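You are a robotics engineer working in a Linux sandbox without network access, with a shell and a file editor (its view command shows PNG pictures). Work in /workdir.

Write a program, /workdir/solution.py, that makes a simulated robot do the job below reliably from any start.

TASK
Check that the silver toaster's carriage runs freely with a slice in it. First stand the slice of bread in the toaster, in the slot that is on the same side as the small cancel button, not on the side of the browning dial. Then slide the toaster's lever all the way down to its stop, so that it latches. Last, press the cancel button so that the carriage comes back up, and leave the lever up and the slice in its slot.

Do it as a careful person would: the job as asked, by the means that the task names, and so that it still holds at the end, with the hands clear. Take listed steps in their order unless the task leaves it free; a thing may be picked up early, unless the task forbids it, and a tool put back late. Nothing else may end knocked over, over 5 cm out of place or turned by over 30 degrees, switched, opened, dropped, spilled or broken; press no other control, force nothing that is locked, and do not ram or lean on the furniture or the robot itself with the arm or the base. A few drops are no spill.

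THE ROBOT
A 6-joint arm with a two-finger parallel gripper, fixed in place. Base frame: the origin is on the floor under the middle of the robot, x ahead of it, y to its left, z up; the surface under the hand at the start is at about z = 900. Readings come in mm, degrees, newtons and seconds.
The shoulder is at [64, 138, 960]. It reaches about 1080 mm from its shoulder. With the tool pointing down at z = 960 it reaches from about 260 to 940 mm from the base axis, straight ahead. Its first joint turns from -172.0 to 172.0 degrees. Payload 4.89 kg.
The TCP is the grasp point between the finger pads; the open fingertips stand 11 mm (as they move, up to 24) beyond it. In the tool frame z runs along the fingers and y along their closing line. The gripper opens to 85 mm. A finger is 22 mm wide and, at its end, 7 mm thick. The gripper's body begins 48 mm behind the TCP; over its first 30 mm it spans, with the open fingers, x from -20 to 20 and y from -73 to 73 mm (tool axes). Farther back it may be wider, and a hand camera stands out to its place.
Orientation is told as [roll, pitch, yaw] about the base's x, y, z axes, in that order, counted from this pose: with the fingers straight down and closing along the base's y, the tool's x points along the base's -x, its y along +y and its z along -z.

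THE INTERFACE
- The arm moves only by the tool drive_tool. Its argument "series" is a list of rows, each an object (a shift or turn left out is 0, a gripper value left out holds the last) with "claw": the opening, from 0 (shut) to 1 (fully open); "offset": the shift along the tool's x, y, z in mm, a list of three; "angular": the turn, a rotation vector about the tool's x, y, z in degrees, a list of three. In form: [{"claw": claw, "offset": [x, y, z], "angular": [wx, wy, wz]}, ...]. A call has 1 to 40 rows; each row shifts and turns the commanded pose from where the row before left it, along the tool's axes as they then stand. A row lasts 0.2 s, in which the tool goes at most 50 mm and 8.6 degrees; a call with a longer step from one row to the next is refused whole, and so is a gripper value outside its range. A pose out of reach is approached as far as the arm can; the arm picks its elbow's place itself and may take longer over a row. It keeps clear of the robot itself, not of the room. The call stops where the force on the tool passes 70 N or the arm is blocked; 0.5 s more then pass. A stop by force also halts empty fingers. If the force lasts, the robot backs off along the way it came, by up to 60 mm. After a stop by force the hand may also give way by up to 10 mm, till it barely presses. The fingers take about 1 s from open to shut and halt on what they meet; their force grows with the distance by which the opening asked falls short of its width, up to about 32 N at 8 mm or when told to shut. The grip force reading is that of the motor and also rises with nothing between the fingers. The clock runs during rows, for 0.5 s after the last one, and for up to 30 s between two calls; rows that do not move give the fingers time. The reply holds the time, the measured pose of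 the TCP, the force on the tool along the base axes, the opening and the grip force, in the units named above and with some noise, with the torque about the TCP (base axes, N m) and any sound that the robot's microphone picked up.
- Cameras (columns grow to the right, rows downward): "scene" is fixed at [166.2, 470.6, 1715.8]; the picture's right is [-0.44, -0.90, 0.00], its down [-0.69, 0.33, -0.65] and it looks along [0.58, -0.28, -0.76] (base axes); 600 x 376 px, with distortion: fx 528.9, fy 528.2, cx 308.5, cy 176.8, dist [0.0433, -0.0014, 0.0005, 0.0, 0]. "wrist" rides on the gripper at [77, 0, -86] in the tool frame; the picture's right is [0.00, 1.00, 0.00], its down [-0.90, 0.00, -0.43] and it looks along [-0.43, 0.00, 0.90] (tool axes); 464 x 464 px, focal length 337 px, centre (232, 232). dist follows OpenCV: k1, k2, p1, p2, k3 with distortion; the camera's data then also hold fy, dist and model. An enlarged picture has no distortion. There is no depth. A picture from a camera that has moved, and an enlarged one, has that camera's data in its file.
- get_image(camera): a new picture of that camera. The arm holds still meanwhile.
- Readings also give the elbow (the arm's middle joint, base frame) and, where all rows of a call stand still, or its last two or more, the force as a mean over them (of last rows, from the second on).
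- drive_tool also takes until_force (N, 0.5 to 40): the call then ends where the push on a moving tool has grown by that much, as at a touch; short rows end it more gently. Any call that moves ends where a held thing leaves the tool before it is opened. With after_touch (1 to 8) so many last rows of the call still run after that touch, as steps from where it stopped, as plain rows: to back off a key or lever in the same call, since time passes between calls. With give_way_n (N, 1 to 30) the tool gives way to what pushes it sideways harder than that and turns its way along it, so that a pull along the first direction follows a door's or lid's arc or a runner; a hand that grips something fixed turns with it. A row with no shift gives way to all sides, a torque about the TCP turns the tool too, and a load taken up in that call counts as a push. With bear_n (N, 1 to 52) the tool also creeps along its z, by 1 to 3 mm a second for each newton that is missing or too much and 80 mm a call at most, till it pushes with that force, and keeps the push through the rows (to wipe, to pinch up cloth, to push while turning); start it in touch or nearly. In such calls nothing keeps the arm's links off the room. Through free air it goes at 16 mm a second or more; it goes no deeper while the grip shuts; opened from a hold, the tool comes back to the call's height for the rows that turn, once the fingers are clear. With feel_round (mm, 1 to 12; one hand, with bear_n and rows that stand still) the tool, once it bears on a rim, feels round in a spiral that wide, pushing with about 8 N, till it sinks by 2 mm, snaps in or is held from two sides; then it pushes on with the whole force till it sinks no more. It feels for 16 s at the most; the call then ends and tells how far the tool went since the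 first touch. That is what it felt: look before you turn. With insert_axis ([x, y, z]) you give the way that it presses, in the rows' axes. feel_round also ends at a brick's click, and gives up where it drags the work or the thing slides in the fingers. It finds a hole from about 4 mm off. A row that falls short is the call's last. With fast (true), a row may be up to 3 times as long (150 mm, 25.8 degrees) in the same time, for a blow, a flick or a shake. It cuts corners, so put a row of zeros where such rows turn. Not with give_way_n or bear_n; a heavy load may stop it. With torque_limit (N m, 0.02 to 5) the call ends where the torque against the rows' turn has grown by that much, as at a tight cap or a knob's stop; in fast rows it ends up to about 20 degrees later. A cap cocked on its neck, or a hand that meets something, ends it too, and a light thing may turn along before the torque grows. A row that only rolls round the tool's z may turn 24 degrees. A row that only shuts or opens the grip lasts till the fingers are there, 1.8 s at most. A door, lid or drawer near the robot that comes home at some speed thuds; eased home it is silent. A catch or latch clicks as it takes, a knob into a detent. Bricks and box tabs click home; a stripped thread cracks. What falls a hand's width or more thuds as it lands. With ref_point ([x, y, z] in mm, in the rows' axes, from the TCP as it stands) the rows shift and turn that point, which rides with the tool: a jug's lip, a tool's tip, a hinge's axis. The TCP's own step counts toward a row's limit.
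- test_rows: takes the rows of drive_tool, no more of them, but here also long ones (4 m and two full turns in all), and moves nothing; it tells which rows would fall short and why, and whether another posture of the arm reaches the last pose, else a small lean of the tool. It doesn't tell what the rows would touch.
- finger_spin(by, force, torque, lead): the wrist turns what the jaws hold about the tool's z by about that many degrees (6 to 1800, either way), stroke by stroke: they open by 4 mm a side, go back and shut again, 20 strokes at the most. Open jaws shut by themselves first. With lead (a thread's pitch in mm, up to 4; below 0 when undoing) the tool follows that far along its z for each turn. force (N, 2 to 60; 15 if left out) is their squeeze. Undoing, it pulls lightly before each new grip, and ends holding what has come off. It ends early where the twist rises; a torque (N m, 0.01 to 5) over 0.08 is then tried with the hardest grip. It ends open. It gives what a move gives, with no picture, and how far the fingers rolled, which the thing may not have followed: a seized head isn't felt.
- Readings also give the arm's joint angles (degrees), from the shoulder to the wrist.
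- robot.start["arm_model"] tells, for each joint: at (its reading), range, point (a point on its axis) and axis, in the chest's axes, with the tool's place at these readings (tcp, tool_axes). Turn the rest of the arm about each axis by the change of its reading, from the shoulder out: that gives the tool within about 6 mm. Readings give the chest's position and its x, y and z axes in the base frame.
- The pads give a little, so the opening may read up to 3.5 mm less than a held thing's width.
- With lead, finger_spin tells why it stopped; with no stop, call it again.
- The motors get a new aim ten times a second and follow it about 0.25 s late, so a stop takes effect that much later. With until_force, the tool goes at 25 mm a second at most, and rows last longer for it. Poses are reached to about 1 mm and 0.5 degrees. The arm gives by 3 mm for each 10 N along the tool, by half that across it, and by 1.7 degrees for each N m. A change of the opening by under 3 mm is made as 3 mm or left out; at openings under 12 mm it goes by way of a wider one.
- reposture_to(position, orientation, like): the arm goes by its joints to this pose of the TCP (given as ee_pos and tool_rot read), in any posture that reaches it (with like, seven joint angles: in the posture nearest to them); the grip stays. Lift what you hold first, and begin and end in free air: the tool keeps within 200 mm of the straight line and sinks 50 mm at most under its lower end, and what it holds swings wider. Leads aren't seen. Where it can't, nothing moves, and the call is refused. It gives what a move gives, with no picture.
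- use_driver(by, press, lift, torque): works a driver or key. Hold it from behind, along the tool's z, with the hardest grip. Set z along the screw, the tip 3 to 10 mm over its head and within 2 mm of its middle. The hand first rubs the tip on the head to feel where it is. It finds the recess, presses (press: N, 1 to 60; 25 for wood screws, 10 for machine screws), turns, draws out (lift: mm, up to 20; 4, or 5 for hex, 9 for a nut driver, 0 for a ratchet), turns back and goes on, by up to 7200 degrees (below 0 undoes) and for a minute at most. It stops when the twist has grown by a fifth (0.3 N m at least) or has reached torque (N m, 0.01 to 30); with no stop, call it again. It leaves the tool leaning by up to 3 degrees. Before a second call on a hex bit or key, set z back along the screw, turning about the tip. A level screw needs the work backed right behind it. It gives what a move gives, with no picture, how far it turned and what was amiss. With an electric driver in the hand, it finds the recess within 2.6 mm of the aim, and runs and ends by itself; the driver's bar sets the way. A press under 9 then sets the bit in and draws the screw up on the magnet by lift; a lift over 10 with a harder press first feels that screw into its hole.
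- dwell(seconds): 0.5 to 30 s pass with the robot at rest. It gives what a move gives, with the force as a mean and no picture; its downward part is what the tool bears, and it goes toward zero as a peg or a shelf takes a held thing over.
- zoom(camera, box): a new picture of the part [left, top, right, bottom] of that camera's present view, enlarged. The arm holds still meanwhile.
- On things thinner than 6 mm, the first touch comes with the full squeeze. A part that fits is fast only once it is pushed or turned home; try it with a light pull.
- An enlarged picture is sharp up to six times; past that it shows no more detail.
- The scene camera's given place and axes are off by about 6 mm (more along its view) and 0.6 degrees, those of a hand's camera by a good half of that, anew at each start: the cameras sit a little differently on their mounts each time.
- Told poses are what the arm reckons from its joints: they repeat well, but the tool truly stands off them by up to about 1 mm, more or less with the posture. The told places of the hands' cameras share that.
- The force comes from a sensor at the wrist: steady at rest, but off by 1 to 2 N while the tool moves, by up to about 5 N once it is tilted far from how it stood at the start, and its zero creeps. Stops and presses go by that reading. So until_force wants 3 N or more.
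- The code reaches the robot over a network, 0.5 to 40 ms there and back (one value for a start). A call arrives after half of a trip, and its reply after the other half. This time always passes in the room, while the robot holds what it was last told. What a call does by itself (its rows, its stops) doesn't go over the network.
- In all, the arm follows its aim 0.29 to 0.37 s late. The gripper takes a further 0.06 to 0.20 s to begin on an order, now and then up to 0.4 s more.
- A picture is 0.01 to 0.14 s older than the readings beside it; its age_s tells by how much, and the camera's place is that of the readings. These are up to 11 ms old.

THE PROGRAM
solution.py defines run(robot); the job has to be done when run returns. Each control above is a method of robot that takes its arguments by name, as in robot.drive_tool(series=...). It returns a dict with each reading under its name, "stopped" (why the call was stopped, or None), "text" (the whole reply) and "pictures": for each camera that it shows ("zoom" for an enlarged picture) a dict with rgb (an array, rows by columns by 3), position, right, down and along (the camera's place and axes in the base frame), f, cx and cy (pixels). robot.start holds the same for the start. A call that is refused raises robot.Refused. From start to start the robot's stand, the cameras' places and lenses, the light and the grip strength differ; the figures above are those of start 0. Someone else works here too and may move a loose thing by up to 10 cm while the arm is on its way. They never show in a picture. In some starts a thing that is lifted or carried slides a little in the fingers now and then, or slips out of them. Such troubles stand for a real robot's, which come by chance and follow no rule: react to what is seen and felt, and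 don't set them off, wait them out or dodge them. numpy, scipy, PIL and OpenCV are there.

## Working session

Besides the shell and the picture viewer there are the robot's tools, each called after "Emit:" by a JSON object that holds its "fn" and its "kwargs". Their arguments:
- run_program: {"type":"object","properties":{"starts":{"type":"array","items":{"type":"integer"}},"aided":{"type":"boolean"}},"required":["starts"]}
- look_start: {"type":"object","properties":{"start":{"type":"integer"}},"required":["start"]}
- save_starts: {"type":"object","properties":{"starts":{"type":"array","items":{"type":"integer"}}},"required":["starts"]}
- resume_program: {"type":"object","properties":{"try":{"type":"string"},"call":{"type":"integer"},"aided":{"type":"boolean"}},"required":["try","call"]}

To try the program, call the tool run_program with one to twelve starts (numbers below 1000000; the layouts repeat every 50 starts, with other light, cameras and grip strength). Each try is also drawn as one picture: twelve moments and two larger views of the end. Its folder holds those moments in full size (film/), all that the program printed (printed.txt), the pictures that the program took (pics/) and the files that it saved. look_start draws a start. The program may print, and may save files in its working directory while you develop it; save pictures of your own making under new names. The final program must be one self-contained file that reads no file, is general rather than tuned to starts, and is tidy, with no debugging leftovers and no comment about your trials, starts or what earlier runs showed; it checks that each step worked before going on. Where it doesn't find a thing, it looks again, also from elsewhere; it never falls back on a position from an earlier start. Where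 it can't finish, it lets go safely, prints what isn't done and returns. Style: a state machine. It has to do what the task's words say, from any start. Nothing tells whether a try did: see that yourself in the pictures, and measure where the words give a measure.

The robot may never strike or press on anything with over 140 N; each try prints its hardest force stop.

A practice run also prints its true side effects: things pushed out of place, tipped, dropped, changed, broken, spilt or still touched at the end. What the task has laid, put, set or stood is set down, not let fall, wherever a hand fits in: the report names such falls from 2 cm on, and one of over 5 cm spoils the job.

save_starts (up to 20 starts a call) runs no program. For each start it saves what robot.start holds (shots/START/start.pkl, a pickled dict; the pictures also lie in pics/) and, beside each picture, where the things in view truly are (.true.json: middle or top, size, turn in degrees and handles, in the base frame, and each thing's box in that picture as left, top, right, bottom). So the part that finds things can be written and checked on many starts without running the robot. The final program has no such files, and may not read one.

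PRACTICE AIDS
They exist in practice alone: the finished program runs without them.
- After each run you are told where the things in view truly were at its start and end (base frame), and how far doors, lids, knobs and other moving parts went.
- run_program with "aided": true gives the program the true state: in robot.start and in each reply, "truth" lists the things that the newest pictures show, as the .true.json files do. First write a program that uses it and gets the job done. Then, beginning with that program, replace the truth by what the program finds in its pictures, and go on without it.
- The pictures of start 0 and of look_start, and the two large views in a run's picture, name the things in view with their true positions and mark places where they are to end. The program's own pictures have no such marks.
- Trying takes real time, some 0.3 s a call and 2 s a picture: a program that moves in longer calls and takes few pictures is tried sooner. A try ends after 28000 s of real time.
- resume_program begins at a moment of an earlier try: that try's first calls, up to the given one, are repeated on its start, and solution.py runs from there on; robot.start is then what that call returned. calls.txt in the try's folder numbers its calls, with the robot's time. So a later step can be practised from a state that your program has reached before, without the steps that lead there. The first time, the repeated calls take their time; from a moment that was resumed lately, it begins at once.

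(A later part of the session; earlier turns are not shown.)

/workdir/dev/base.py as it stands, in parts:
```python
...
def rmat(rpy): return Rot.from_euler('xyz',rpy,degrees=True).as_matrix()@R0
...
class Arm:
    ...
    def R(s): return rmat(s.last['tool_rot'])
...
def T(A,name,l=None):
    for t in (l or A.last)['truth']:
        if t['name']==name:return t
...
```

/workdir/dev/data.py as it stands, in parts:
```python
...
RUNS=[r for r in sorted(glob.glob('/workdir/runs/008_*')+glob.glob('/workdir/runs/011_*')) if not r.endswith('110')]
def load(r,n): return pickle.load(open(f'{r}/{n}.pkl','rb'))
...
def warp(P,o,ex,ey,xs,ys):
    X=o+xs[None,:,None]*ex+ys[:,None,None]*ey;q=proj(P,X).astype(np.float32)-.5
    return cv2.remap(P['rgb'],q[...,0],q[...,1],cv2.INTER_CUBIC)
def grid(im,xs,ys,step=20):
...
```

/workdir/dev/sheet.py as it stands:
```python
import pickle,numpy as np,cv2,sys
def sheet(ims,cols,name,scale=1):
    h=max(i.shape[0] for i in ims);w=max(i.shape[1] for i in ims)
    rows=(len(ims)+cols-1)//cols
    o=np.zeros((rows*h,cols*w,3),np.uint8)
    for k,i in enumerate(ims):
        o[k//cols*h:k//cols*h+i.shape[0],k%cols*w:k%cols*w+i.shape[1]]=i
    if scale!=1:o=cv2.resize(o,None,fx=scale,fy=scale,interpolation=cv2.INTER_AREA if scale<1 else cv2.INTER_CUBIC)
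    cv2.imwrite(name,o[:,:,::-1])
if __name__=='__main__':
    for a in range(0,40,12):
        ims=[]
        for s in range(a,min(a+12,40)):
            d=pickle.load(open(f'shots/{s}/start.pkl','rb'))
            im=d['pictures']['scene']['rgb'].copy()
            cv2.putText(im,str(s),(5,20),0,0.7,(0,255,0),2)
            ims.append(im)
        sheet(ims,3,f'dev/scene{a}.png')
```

View /workdir/dev/v.png

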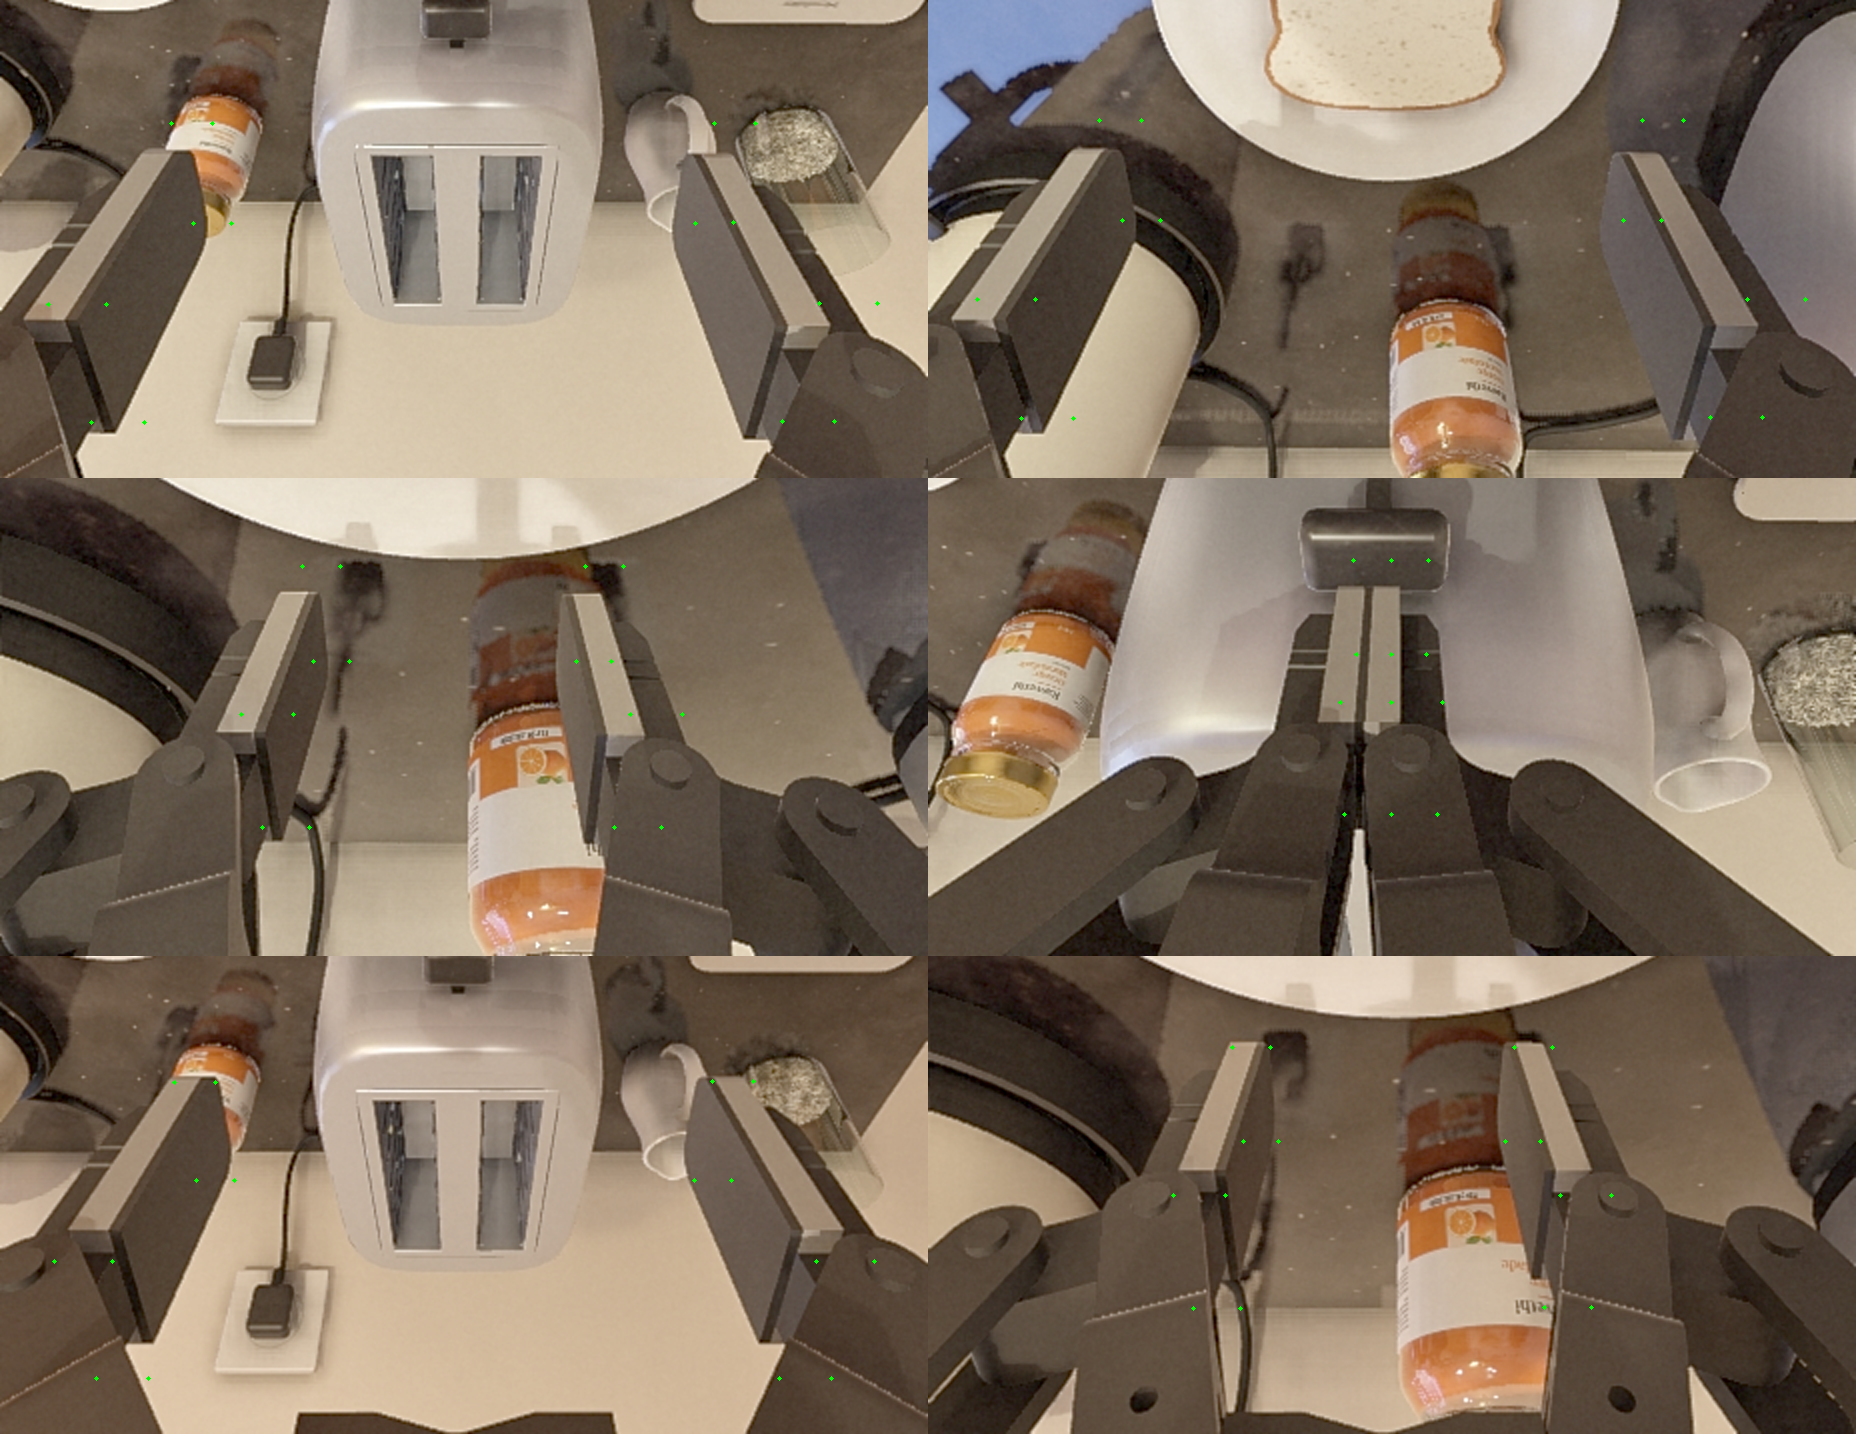

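```bash
cd /workdir; ls; ls dev; cat dev/base.py; echo ------; cat dev/e5.py
```

```text
dev
pics
runs
shots
solution.py
start0
a1.py
a2.py
base.py
data.py
e1.py
e2.py
e3.py
e4.py
e5.py
e6.py
k1.py
kin.py
scene0.png
scene12.png
scene24.png
scene36.png
sheet.py
show.py
tab.py
v.png
v2.png
w0.png
import numpy as np, cv2, pickle, os, time
from scipy.spatial.transform import Rotation as Rot
np.set_printoptions(precision=1,suppress=True,linewidth=200)
R0=np.diag([-1.,1.,-1.])
Z=np.array([0,0,1.])
def unit(v):
    v=np.asarray(v,float);return v/np.linalg.norm(v)
def rmat(rpy): return Rot.from_euler('xyz',rpy,degrees=True).as_matrix()@R0
def rpy(R): return Rot.from_matrix(R@R0).as_euler('xyz',degrees=True)
def frame(z,x=None,y=None):
    z=unit(z)
    if x is not None:
        y=unit(np.cross(z,x));x=np.cross(y,z)
    else:
        x=unit(np.cross(y,z));y=np.cross(z,x)
    return np.column_stack([x,y,z])
CAMP=np.array([77,0,-86.]);CAMR=np.array([[0,1,0],[-0.903,0,-0.43],[-0.43,0,0.903]]).T
def look_pose(target,direction,dist,camside):
    """tool pose so that wrist cam looks at target along direction; camside = rough direction of tool x"""
    a=unit(direction);right=unit(np.cross(a,camside));down=np.cross(a,right)
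    Rc=np.column_stack([right,down,a]);R=Rc@CAMR.T
    R=frame(R[:,2],x=R[:,0])
    return np.asarray(target)-a*dist-R@CAMP,R
class Arm:
    def __init__(s,robot):
        s.r=robot;s.last=robot.start;s.n=0
    @property
    def p(s): return np.array(s.last['ee_pos'],float)
    @property
    def R(s): return rmat(s.last['tool_rot'])
    @property
    def F(s): return np.array(s.last['contact_force'],float)
    def rows(s,p,R,step=45,astep=8,p0=None,R0_=None):
        p0=s.p if p0 is None else p0;Ra=s.R if R0_ is None else R0_
        rv=Rot.from_matrix(Ra.T@R).as_rotvec()
        n=int(max(1,np.ceil(np.linalg.norm(p-p0)/step),np.ceil(np.degrees(np.linalg.norm(rv))/astep)))
        out=[]
        for i in range(n):
            Ri=Ra@Rot.from_rotvec(rv*i/n).as_matrix()
            out.append({'offset':(Ri.T@(p-p0)/n).tolist(),'angular':np.degrees(rv/n).tolist()})
        return out
    def drive(s,rows,**kw):
        s.last=s.r.drive_tool(series=rows,**kw);return s.last
    def go(s,p,R=None,claw=None,step=45,astep=8,tag='',**kw):
        R=s.R if R is None else R;p=np.asarray(p,float)
        rows=s.rows(p,R,step,astep)
        if claw is not None: rows[0]['claw']=claw
        for i in range(0,len(rows),40):
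            s.drive(rows[i:i+40],**kw)
            if s.last['stopped']:break
        s.say(tag,'err',s.p-p,round(np.degrees(Rot.from_matrix(s.R.T@R).magnitude()),1))
        return s.last
    def claw(s,c,tag='claw'):
        s.drive([{'claw':c}]);s.say(tag)
    def say(s,*a):
        l=s.last
        print(*a,'| t',l['time_s'],'p',s.p,'F',s.F,'w',l['grip_width'],l['grasp_force'],'q',np.array(l['joint angles']).round().astype(int).tolist(),l['stopped'] or '',{k:v for k,v in l.items() if 'sound' in k or 'heard' in k} or '')
    def pic(s,name,cam='wrist',box=None):
        r=s.r.get_image(camera=cam) if box is None else s.r.zoom(camera=cam,box=list(box))
        P=r['pictures'][cam if box is None else 'zoom']
        P=dict(P);P['state']={k:v for k,v in r.items() if k!='pictures'};P['state0']={k:v for k,v in s.last.items() if k!='pictures'}
        pickle.dump(P,open(f'{name}.pkl','wb'));cv2.imwrite(f'{name}.png',P['rgb'][:,:,::-1])
        return P
def proj(P,X):
    d=np.asarray(X,float)-P['position'];z=d@P['along'];x=d@P['right']/z;y=d@P['down']/z
    if P.get('dist') is not None:
        k=P['dist'];r2=x*x+y*y;g=1+k[0]*r2+k[1]*r2*r2+k[4]*r2**3
        x,y=x*g+2*k[2]*x*y+k[3]*(r2+2*x*x),y*g+k[2]*(r2+2*y*y)+2*k[3]*x*y
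    return np.stack([P['cx']+P['f']*x,P['cy']+P.get('fy',P['f'])*y],-1)
def box_at(P,X,half):
    c=proj(P,X);h,w=P['rgb'].shape[:2]
    return [int(max(0,c[0]-half)),int(max(0,c[1]-half)),int(min(w,c[0]+half)),int(min(h,c[1]+half))]
def tiplen(w):
    y=w/2-4.9;return 11+0.94*(np.sqrt(57.15**2-y*y)-43)
def T(A,name,l=None):
    for t in (l or A.last)['truth']:
        if t['name']==name:return t
def rot(ax,deg): return Rot.from_rotvec(unit(ax)*np.radians(deg)).as_matrix()
cosd=lambda a:np.cos(np.radians(a));sind=lambda a:np.sin(np.radians(a))
------
def run(robot):
    A=Arm(robot);u=unit([-1,-1,0]);v=unit([1,-1,0])
    seen={}
    def watch(l,tag):
        for t in l.get('truth',[]):
            c=np.array(t.get('centre',t.get('top')))
            if t['name'] in seen and np.linalg.norm(c-seen[t['name']])>4 and 'lever' not in t['name'] and 'slot' not in t['name'] and ('bread' not in t['name'] or tag[:5] in('toast','plate','hover','prehi','prelo')):print(tag,t['name'],seen[t['name']],'->',c,t.get('yaw'),t.get('tilt'))
            seen[t['name']]=c
    def pic(n,cam='wrist'):
        P=A.pic(n,cam);watch(P['state'],n);return P
    A.say=lambda *a:(A.last['stopped'] or A.last.get('heard')) and a[0] not in('lever','press') and print(a[:1],A.last['stopped'],A.last.get('heard'),A.F)
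    watch(robot.start,'start')
    L=np.array(T(A,'toaster lever')['handles'][0])*[1,1,0];W2=lambda a,b,c:L+a*u+b*v+c*Z
    p,R=look_pose(W2(-40,0,1020),unit(-Z-0.9*u),380,u);A.go(p,R,tag='tfront');pic('toaster')
    for k in range(2):
        B=seen['slice of bread']
        p,R=look_pose(B+10*-u,unit(-Z*cosd(30)-u*sind(30)),300,u);A.go(p,R,tag='plate');pic(f'plate{k}')
    B=seen['slice of bread'];B0=B*[1,1,0];W=lambda a,b,c:B0+a*u+b*v+c*Z
    Rp=frame(-Z*cosd(20)-u*sind(20),x=u);w=45
    tcp=lambda E:E-Rp@[11,0,tiplen(w)]
    A.go(tcp(W(-62,0,960)),Rp,claw=w/85,tag='above');pic('hover')
    A.go(tcp(W(-62,0,911.5)),Rp,step=25,tag='low')
    A.go(tcp(W(14,0,911.5)),Rp,step=6,tag='push')
    A.go(tcp(W(8,0,1000)),Rp,step=20)
    p,R=look_pose(W(50,0,925),unit(-Z*cosd(30)-u*sind(30)),260,u);A.go(p,R,claw=1,tag='plate');pic('pushed')
    al,th,w=25,30,38
    d=cosd(al)*u-sind(al)*v;Rg=frame(-d*cosd(th)-Z*sind(th),x=-np.cross(Z,d));up=Rg[:,1]*np.sign(Rg[2,1])
    low=lambda E,w:E+up*w/2-Rg[:,2]*tiplen(w)
    E=W(104,-18,913)
    A.go(low(E+45*d+90*Z,w),Rg,claw=w/85,tag='pre');pic('prehigh')
    A.go(low(E+45*d,w),Rg,step=20,tag='pre');pic('prelow')
    A.go(low(E,w),Rg,step=8,tag='in')
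    E=E+12*Z
    A.go(low(E,w),Rg,step=6,tag='scoop')
    A.go(low(E,14),Rg,claw=14/85,step=4,tag='close')
    A.claw(9.5/85);A.drive([{}]*2);print('grip',A.last['grip_width'],A.last['grasp_force'])
    piv=W(20,0,910);p0=A.p
    Q=rot(v,-30);A.go(piv+Q@(p0-piv)+9*Z,Q@Rg,step=15,astep=6,tag='piv')
    Rv=frame(-(cosd(al)*Z-sind(al)*v),y=-u*np.sign(Rg[2,1]))
    A.go(W(20,-25,1060),Rv,step=15,astep=6,tag='vert');pic('lifted');print('hang',A.R.T@(seen['slice of bread']-A.p))
    Rs=rot(Z,90)@Rv
    A.go(W(40,-25,1215),Rs,step=25,astep=8,tag='turn');pic('turned')
    A.go(W2(-115,-28,1215),Rs,step=30,tag='over');pic('over');print('grip',A.last['grip_width'],A.last['grasp_force'],'hang',A.R.T@(seen['slice of bread']-A.p))
    A.go(W2(-115,-28,1133),Rs,step=10,tag='down');pic('in');print('hang',A.R.T@(seen['slice of bread']-A.p))
    A.claw(.4);A.go(A.p+60*Z+30*u)
    p,R=look_pose(W2(-40,0,1020),unit(-Z-0.9*u),380,u);A.go(p,R,claw=1,tag='tfront');pic('placed')
    Rl=frame(-Z*cosd(18)-u*sind(18),x=u)
    tcp=lambda E,R:E-R@[0,0,24]
    A.go(tcp(W2(5,0,1085),Rl),Rl,claw=0,tag='above');pic('lever0')
    A.go(tcp(W2(5,0,980),Rl),Rl,step=5,until_force=9,tag='lever')
    A.go(tcp(W2(20,0,1090),Rl),Rl,tag='up');pic('latched')
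    Rb=frame(-Z*sind(38)-u*cosd(38),x=u);tb=lambda E:E-Rb@[-11,0,24]
    A.go(tb(W2(60,-30,990)),Rb,tag='pre');pic('btn')
    A.go(tb(W2(5,-30,938)),Rb,tag='pre',step=25)
    A.go(tb(W2(-18,-30,938)),Rb,tag='press',step=2,until_force=7)
    A.go(tb(W2(60,-30,990)),Rb,tag='out')
    A.go(p,R,claw=1,tag='tfront');pic('end')
```

```bash
cd /workdir; cat dev/data.py; echo -----; cat dev/kin.py; echo ----; cat dev/show.py; echo ----; cat dev/a2.py; ls runs; ls runs/011_start108 2>/dev/null
```

```text
exec(open('/workdir/dev/base.py').read())
import glob,json,sys
sys.path.insert(0,'/workdir/dev')
from sheet import sheet
u=unit([-1,-1,0]);v=unit([1,-1,0])
RUNS=[r for r in sorted(glob.glob('/workdir/runs/008_*')+glob.glob('/workdir/runs/011_*')) if not r.endswith('110')]
def load(r,n): return pickle.load(open(f'{r}/{n}.pkl','rb'))
def snapxy(c,base):
    c=np.array(c[:2],float);return np.r_[base+np.round((c-base)/35.355)*35.355,0]
def toaster_true(r):
    t=[t for t in load(r,'toaster')['state']['truth'] if t['name']=='toaster'][0];return snapxy(t['centre'],np.array([764.9,425.7]))
def warp(P,o,ex,ey,xs,ys):
    X=o+xs[None,:,None]*ex+ys[:,None,None]*ey;q=proj(P,X).astype(np.float32)-.5
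    return cv2.remap(P['rgb'],q[...,0],q[...,1],cv2.INTER_CUBIC)
def grid(im,xs,ys,step=20):
    im=im.copy()
    for k in range(-400,400,step):
        if xs.min()<k<xs.max():
            i=np.argmin(abs(xs-k));cv2.line(im,(i,0),(i,8),(0,255,0));cv2.putText(im,str(k),(i-10,20),0,.33,(0,255,0))
        if ys.min()<k<ys.max():
            i=np.argmin(abs(ys-k));cv2.line(im,(0,i),(8,i),(0,255,0));cv2.putText(im,str(k),(9,i+4),0,.33,(0,255,0))
    return im
-----
class Kin:
    def __init__(s,start):
        m=start['arm_model'];s.at=np.array(m['at']);s.lim=np.array(m['range']);s.pt=np.array(m['point']);s.ax=np.array(m['axis'])
        s.tcp=np.array(m['tcp']);s.R=np.array(m['tool_axes']).T;s.o=np.array(start['chest position'])
        s.J=[i for i in range(7) if np.linalg.norm(s.ax[i])>.5]
    def fk(s,q):
        R=np.eye(3);t=s.o.copy();pts=[];axs=[]
        for i in s.J:
            pts.append(R@s.pt[i]+t);axs.append(R@s.ax[i])
            Ri=cv2.Rodrigues(unit(s.ax[i])*np.radians(q[i]-s.at[i]))[0]
            t=t+R@(s.pt[i]-Ri@s.pt[i]);R=R@Ri
        return R@s.tcp+t,R@s.R,np.array(pts),np.array(axs)
    def ik(s,p,R,q):
        q=np.array(q,float)
        for it in range(100):
            a,Ra,pts,axs=s.fk(q)
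            e=np.r_[p-a,300*cv2.Rodrigues(R@Ra.T)[0].ravel()]
            n=np.linalg.norm(e)
            if n<.05:break
            J=np.r_[np.cross(axs,a-pts).T,300*axs.T]
            dq=J.T@np.linalg.solve(J@J.T+100*np.eye(6),e*min(1,80/n))
            q[s.J]+=np.degrees(dq);q[3]=max(q[3],2)
        return q,n
----
import sys;sys.path.insert(0,'/workdir/dev')
from sheet import *
import os
d=sys.argv[1];cols=int(sys.argv[2]);size=int(sys.argv[3])
ims=[]
for n in sys.argv[4:]:
    f=os.path.join(d,n)
    if not os.path.exists(f):f+='.png'
    im=cv2.imread(f)[:,:,::-1]
    k=size/max(im.shape[:2]);im=cv2.resize(im,None,fx=k,fy=k,interpolation=cv2.INTER_AREA if k<1 else cv2.INTER_CUBIC)
    cv2.putText(im,n[-24:],(5,15),0,0.5,(0,255,0),1);ims.append(im)
sheet(ims,cols,'/workdir/dev/v.png')
----
exec(open('/workdir/dev/data.py').read())
def tool(P):
    s=P['state0'];return np.array(s['ee_pos']),rmat(s['tool_rot']),s['grip_width']
out=[]
for r,n in((RUNS[1],'toaster'),(RUNS[1],'plate0'),(RUNS[1],'hover'),(RUNS[1],'lever0'),(RUNS[6],'toaster'),(RUNS[6],'hover')):
    P=load(r,n);p,R,w=tool(P);k=2
    im=(255*(P['rgb'][225:]/255.)**.6).astype(np.uint8);im=cv2.resize(im,None,fx=k,fy=k,interpolation=cv2.INTER_CUBIC)
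    t=tiplen(w)
    for s in(1,-1):
        for x in(11,-11):
            for y in(0,7):
                for z in(t,t-37.5):
                    q=(proj(P,p+R@[x,s*(w/2+y),z])-[0,225])*k;cv2.circle(im,tuple(q.round().astype(int)),2,(0,255,0),-1)
    out.append(im)
sheet(out,2,'dev/v.png')
004_start0
005_start41
006_start41
007_start41
008_start100
008_start101
008_start102
008_start103
008_start104
008_start105
009_start104
010_start104
011_start106
011_start107
011_start108
011_start109
011_start110
011_start111
011_start112
011_start113
011_start114
011_start115
011_start116
011_start117
btn.pkl
btn.png
calls.txt
end.pkl
end.png
film
film.png
hover.pkl
hover.png
in.pkl
in.png
latched.pkl
latched.png
lever0.pkl
lever0.png
lifted.pkl
lifted.png
over.pkl
over.png
pics
placed.pkl
placed.png
plate0.pkl
plate0.png
plate1.pkl
plate1.png
prehigh.pkl
prehigh.png
prelow.pkl
prelow.png
printed.txt
pushed.pkl
pushed.png
solution.py
toaster.pkl
toaster.png
turned.pkl
turned.png
```

```bash
cd /workdir; python3 dev/show.py runs/011_start108 4 400 toaster plate0 hover pushed prehigh prelow lifted turned over in placed lever0 latched btn end
```

```text
(no output)
```

View /workdir/dev/v.png

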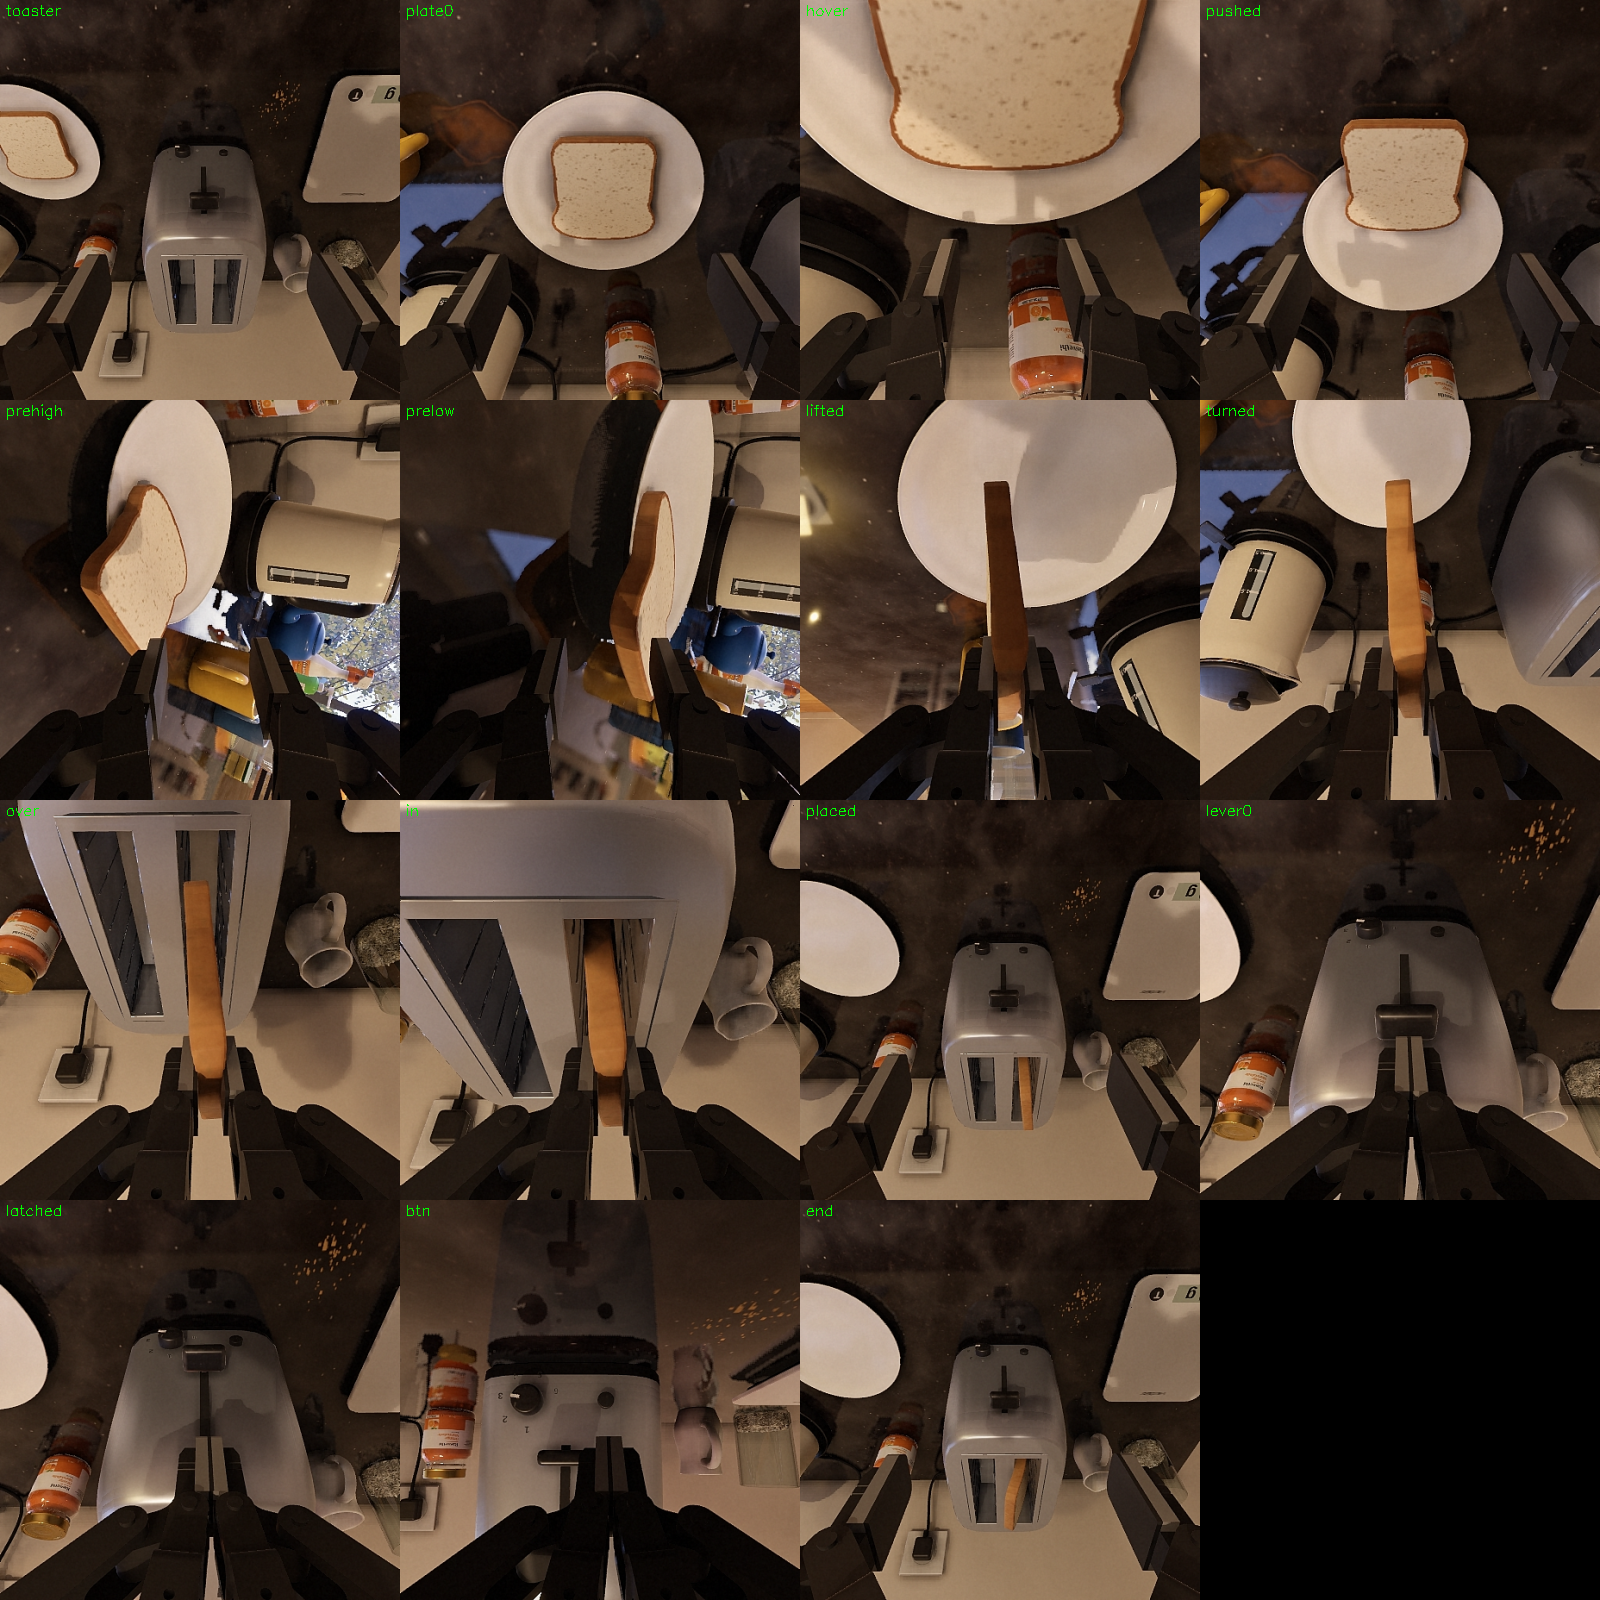

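View /workdir/dev/scene0.png

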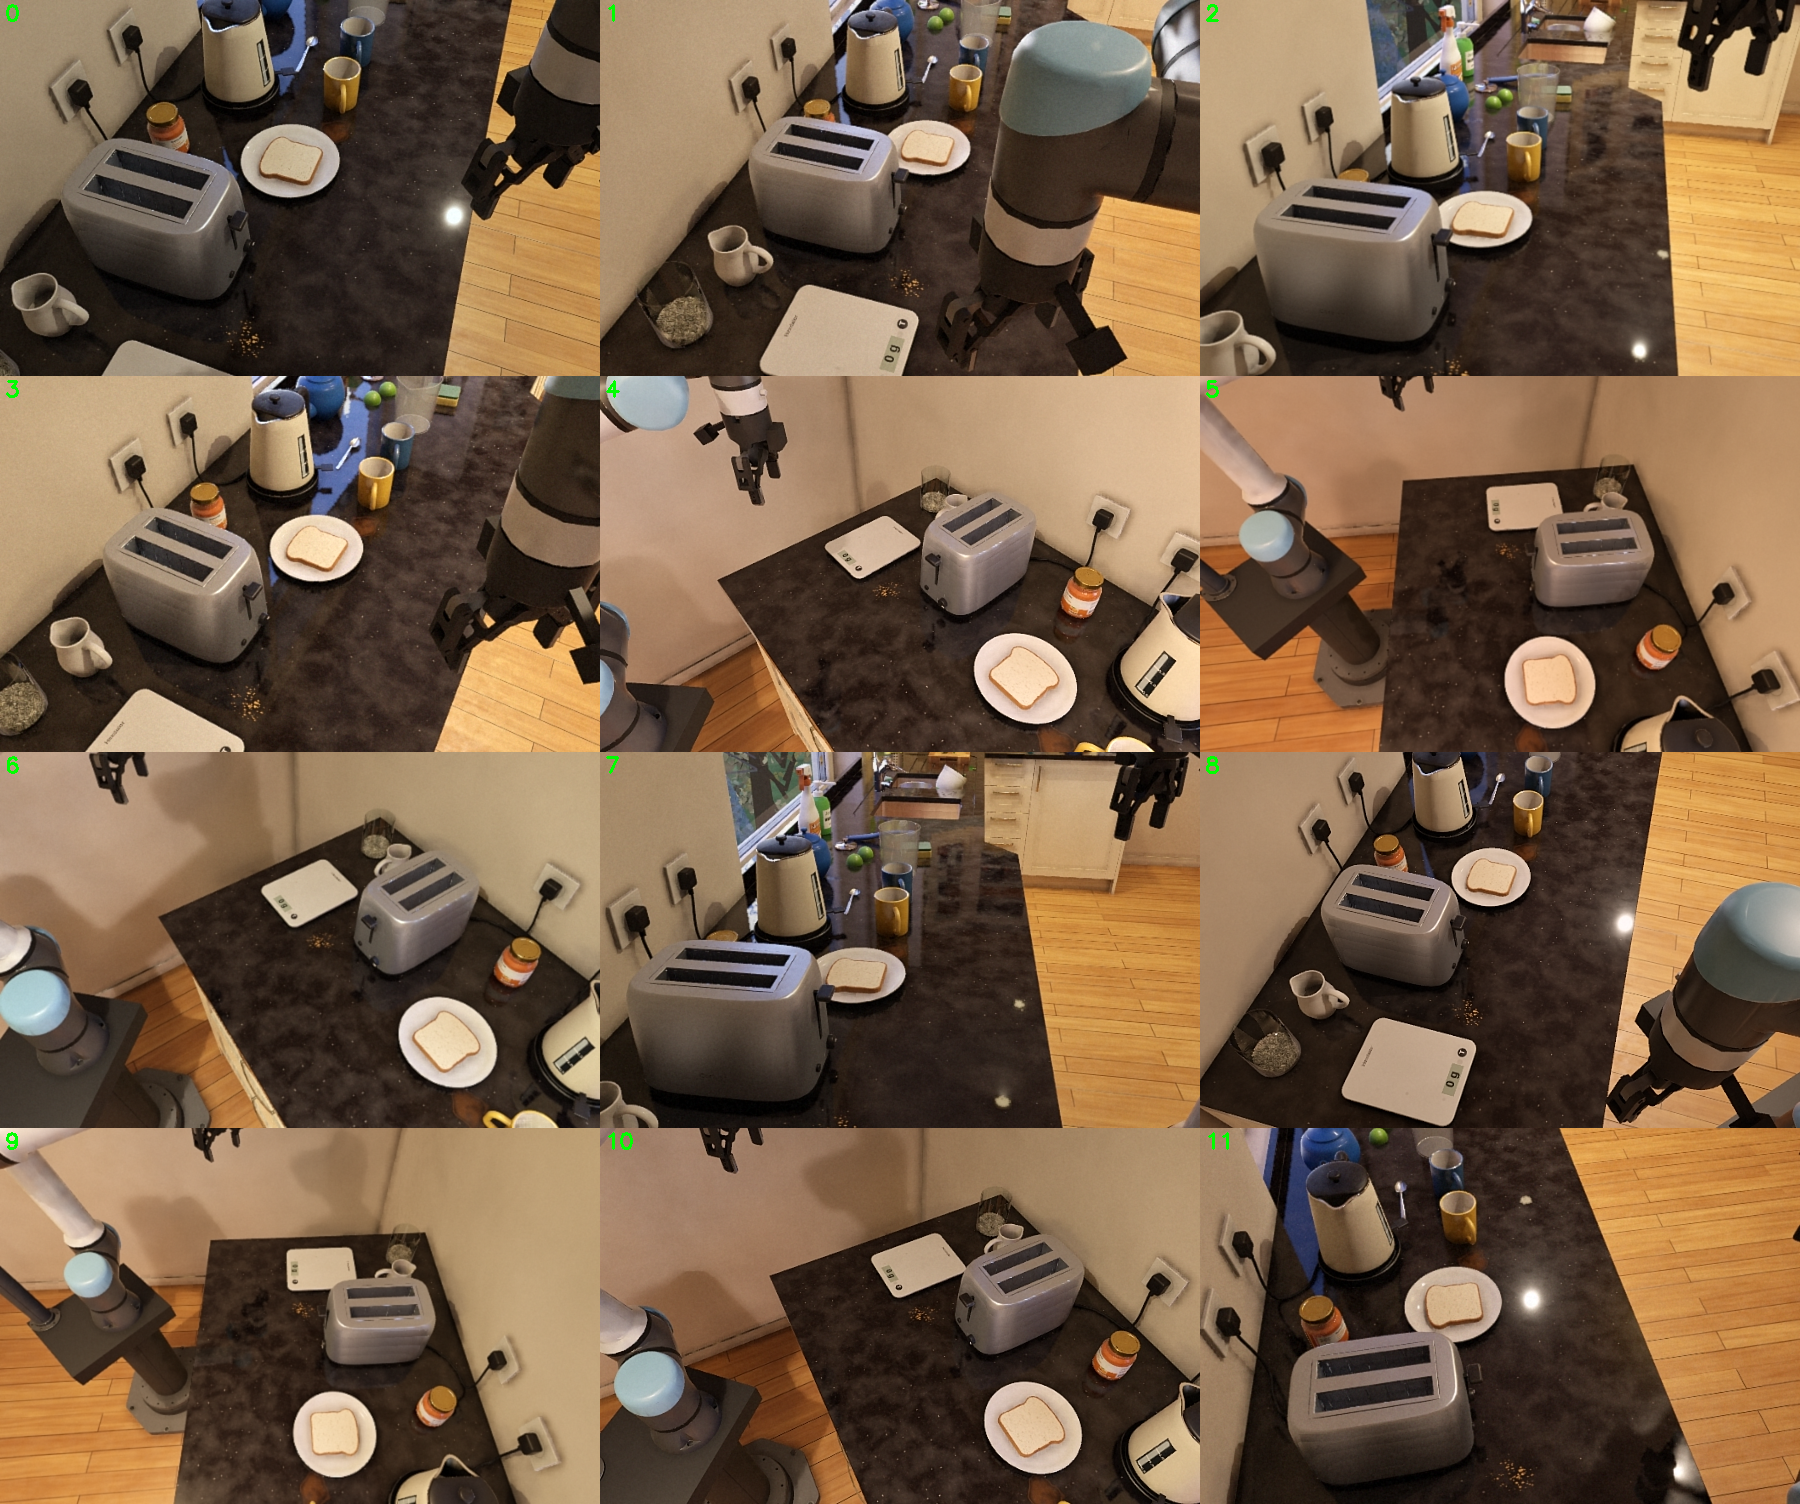

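```bash
cd /workdir; cat > dev/a3.py <<'E'
exec(open('/workdir/dev/data.py').read())
def tool(P):
    s=P['state0'];return np.array(s['ee_pos']),rmat(s['tool_rot']),s['grip_width']
out=[]
S=pickle.load(open('shots/3/start.pkl','rb'));print(S.keys(),S['pictures']['wrist'].keys(),{k:v for k,v in S['pictures']['wrist'].items() if k!='rgb'})
for r in RUNS[:17]:
    P=load(r,'toaster');p,R,w=tool(P)
    print(r[-3:],R.T@(P['position']-p),(R.T@P['along']).round(3).tolist(),P['f'],P['cx'],P['cy'],P.get('dist'),w)
for r in RUNS[:6]:
    P=load(r,'plate0');p,R,w=tool(P)
    P=dict(P);P['rgb']=(255*(P['rgb']/255.)**.6).astype(np.uint8)
    xs=np.arange(-75,75,.17);ys=np.arange(25,-45,-.17)
    im=warp(P,p+R@[11,0,0],R[:,1],R[:,2],xs,ys);out.append(grid(im,xs,ys,10))
sheet(out,2,'dev/v.png')
E
python3 dev/a3.py
```

```text
dict_keys(['stopped', 'text', 'time_s', 'ee_pos', 'tool_rot', 'contact_force', 'moment', 'grip_width', 'grasp_force', 'joint angles', 'elbow', 'chest position', 'chest axes', 'pictures', 'arm_model']) dict_keys(['position', 'right', 'down', 'along', 'f', 'cx', 'cy', 'age_s', 'rgb']) {'position': array([ 267.3,  177.7, 1405.1]), 'right': array([-0.,  1., -0.]), 'down': array([0.9, 0. , 0.4]), 'along': array([ 0.4, -0. , -0.9]), 'f': 337.4, 'cx': 232.0, 'cy': 232.0, 'age_s': 0.023}
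100 [ 76.8   0.4 -84.5] [-0.429, 0.0, 0.903] 337.4 232.0 232.0 None 85.1
101 [ 77.    0.1 -84.5] [-0.43, 0.001, 0.903] 337.4 232.0 232.0 None 85.2
102 [ 76.9   0.5 -85.2] [-0.431, 0.001, 0.902] 337.4 232.0 232.0 None 85.2
103 [ 77.1  -0.6 -84.8] [-0.43, -0.002, 0.903] 337.4 232.0 232.0 None 85.2
104 [ 77.7   0.1 -84.7] [-0.43, -0.002, 0.903] 337.4 232.0 232.0 None 85.1
105 [ 76.7  -0.  -84.5] [-0.431, 0.001, 0.902] 337.4 232.0 232.0 None 85.2
106 [ 77.9  -0.  -84.9] [-0.431, 0.001, 0.903] 337.4 232.0 232.0 None 85.1
107 [ 76.9  -0.2 -84.6] [-0.43, -0.0, 0.903] 337.4 232.0 232.0 None 85.1
108 [ 76.7   0.2 -84.3] [-0.431, -0.001, 0.902] 337.4 232.0 232.0 None 85.1
109 [ 77.1  -0.5 -84.5] [-0.431, 0.002, 0.902] 337.4 232.0 232.0 None 85.2
111 [ 77.7   0.1 -84.8] [-0.43, 0.0, 0.903] 337.4 232.0 232.0 None 85.3
112 [ 77.2   0.2 -85. ] [-0.429, 0.001, 0.904] 337.4 232.0 232.0 None 85.2
113 [ 76.8  -0.2 -84.8] [-0.431, -0.001, 0.902] 337.4 232.0 232.0 None 85.0
114 [ 76.9   0.5 -84.7] [-0.43, -0.001, 0.903] 337.4 232.0 232.0 None 85.3
115 [ 77.9  -0.3 -85. ] [-0.431, 0.0, 0.902] 337.4 232.0 232.0 None 85.1
116 [ 76.8   0.4 -84.5] [-0.43, 0.003, 0.903] 337.4 232.0 232.0 None 85.1
117 [ 77.3  -0.7 -84.5] [-0.43, 0.001, 0.903] 337.4 232.0 232.0 None 85.2
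```

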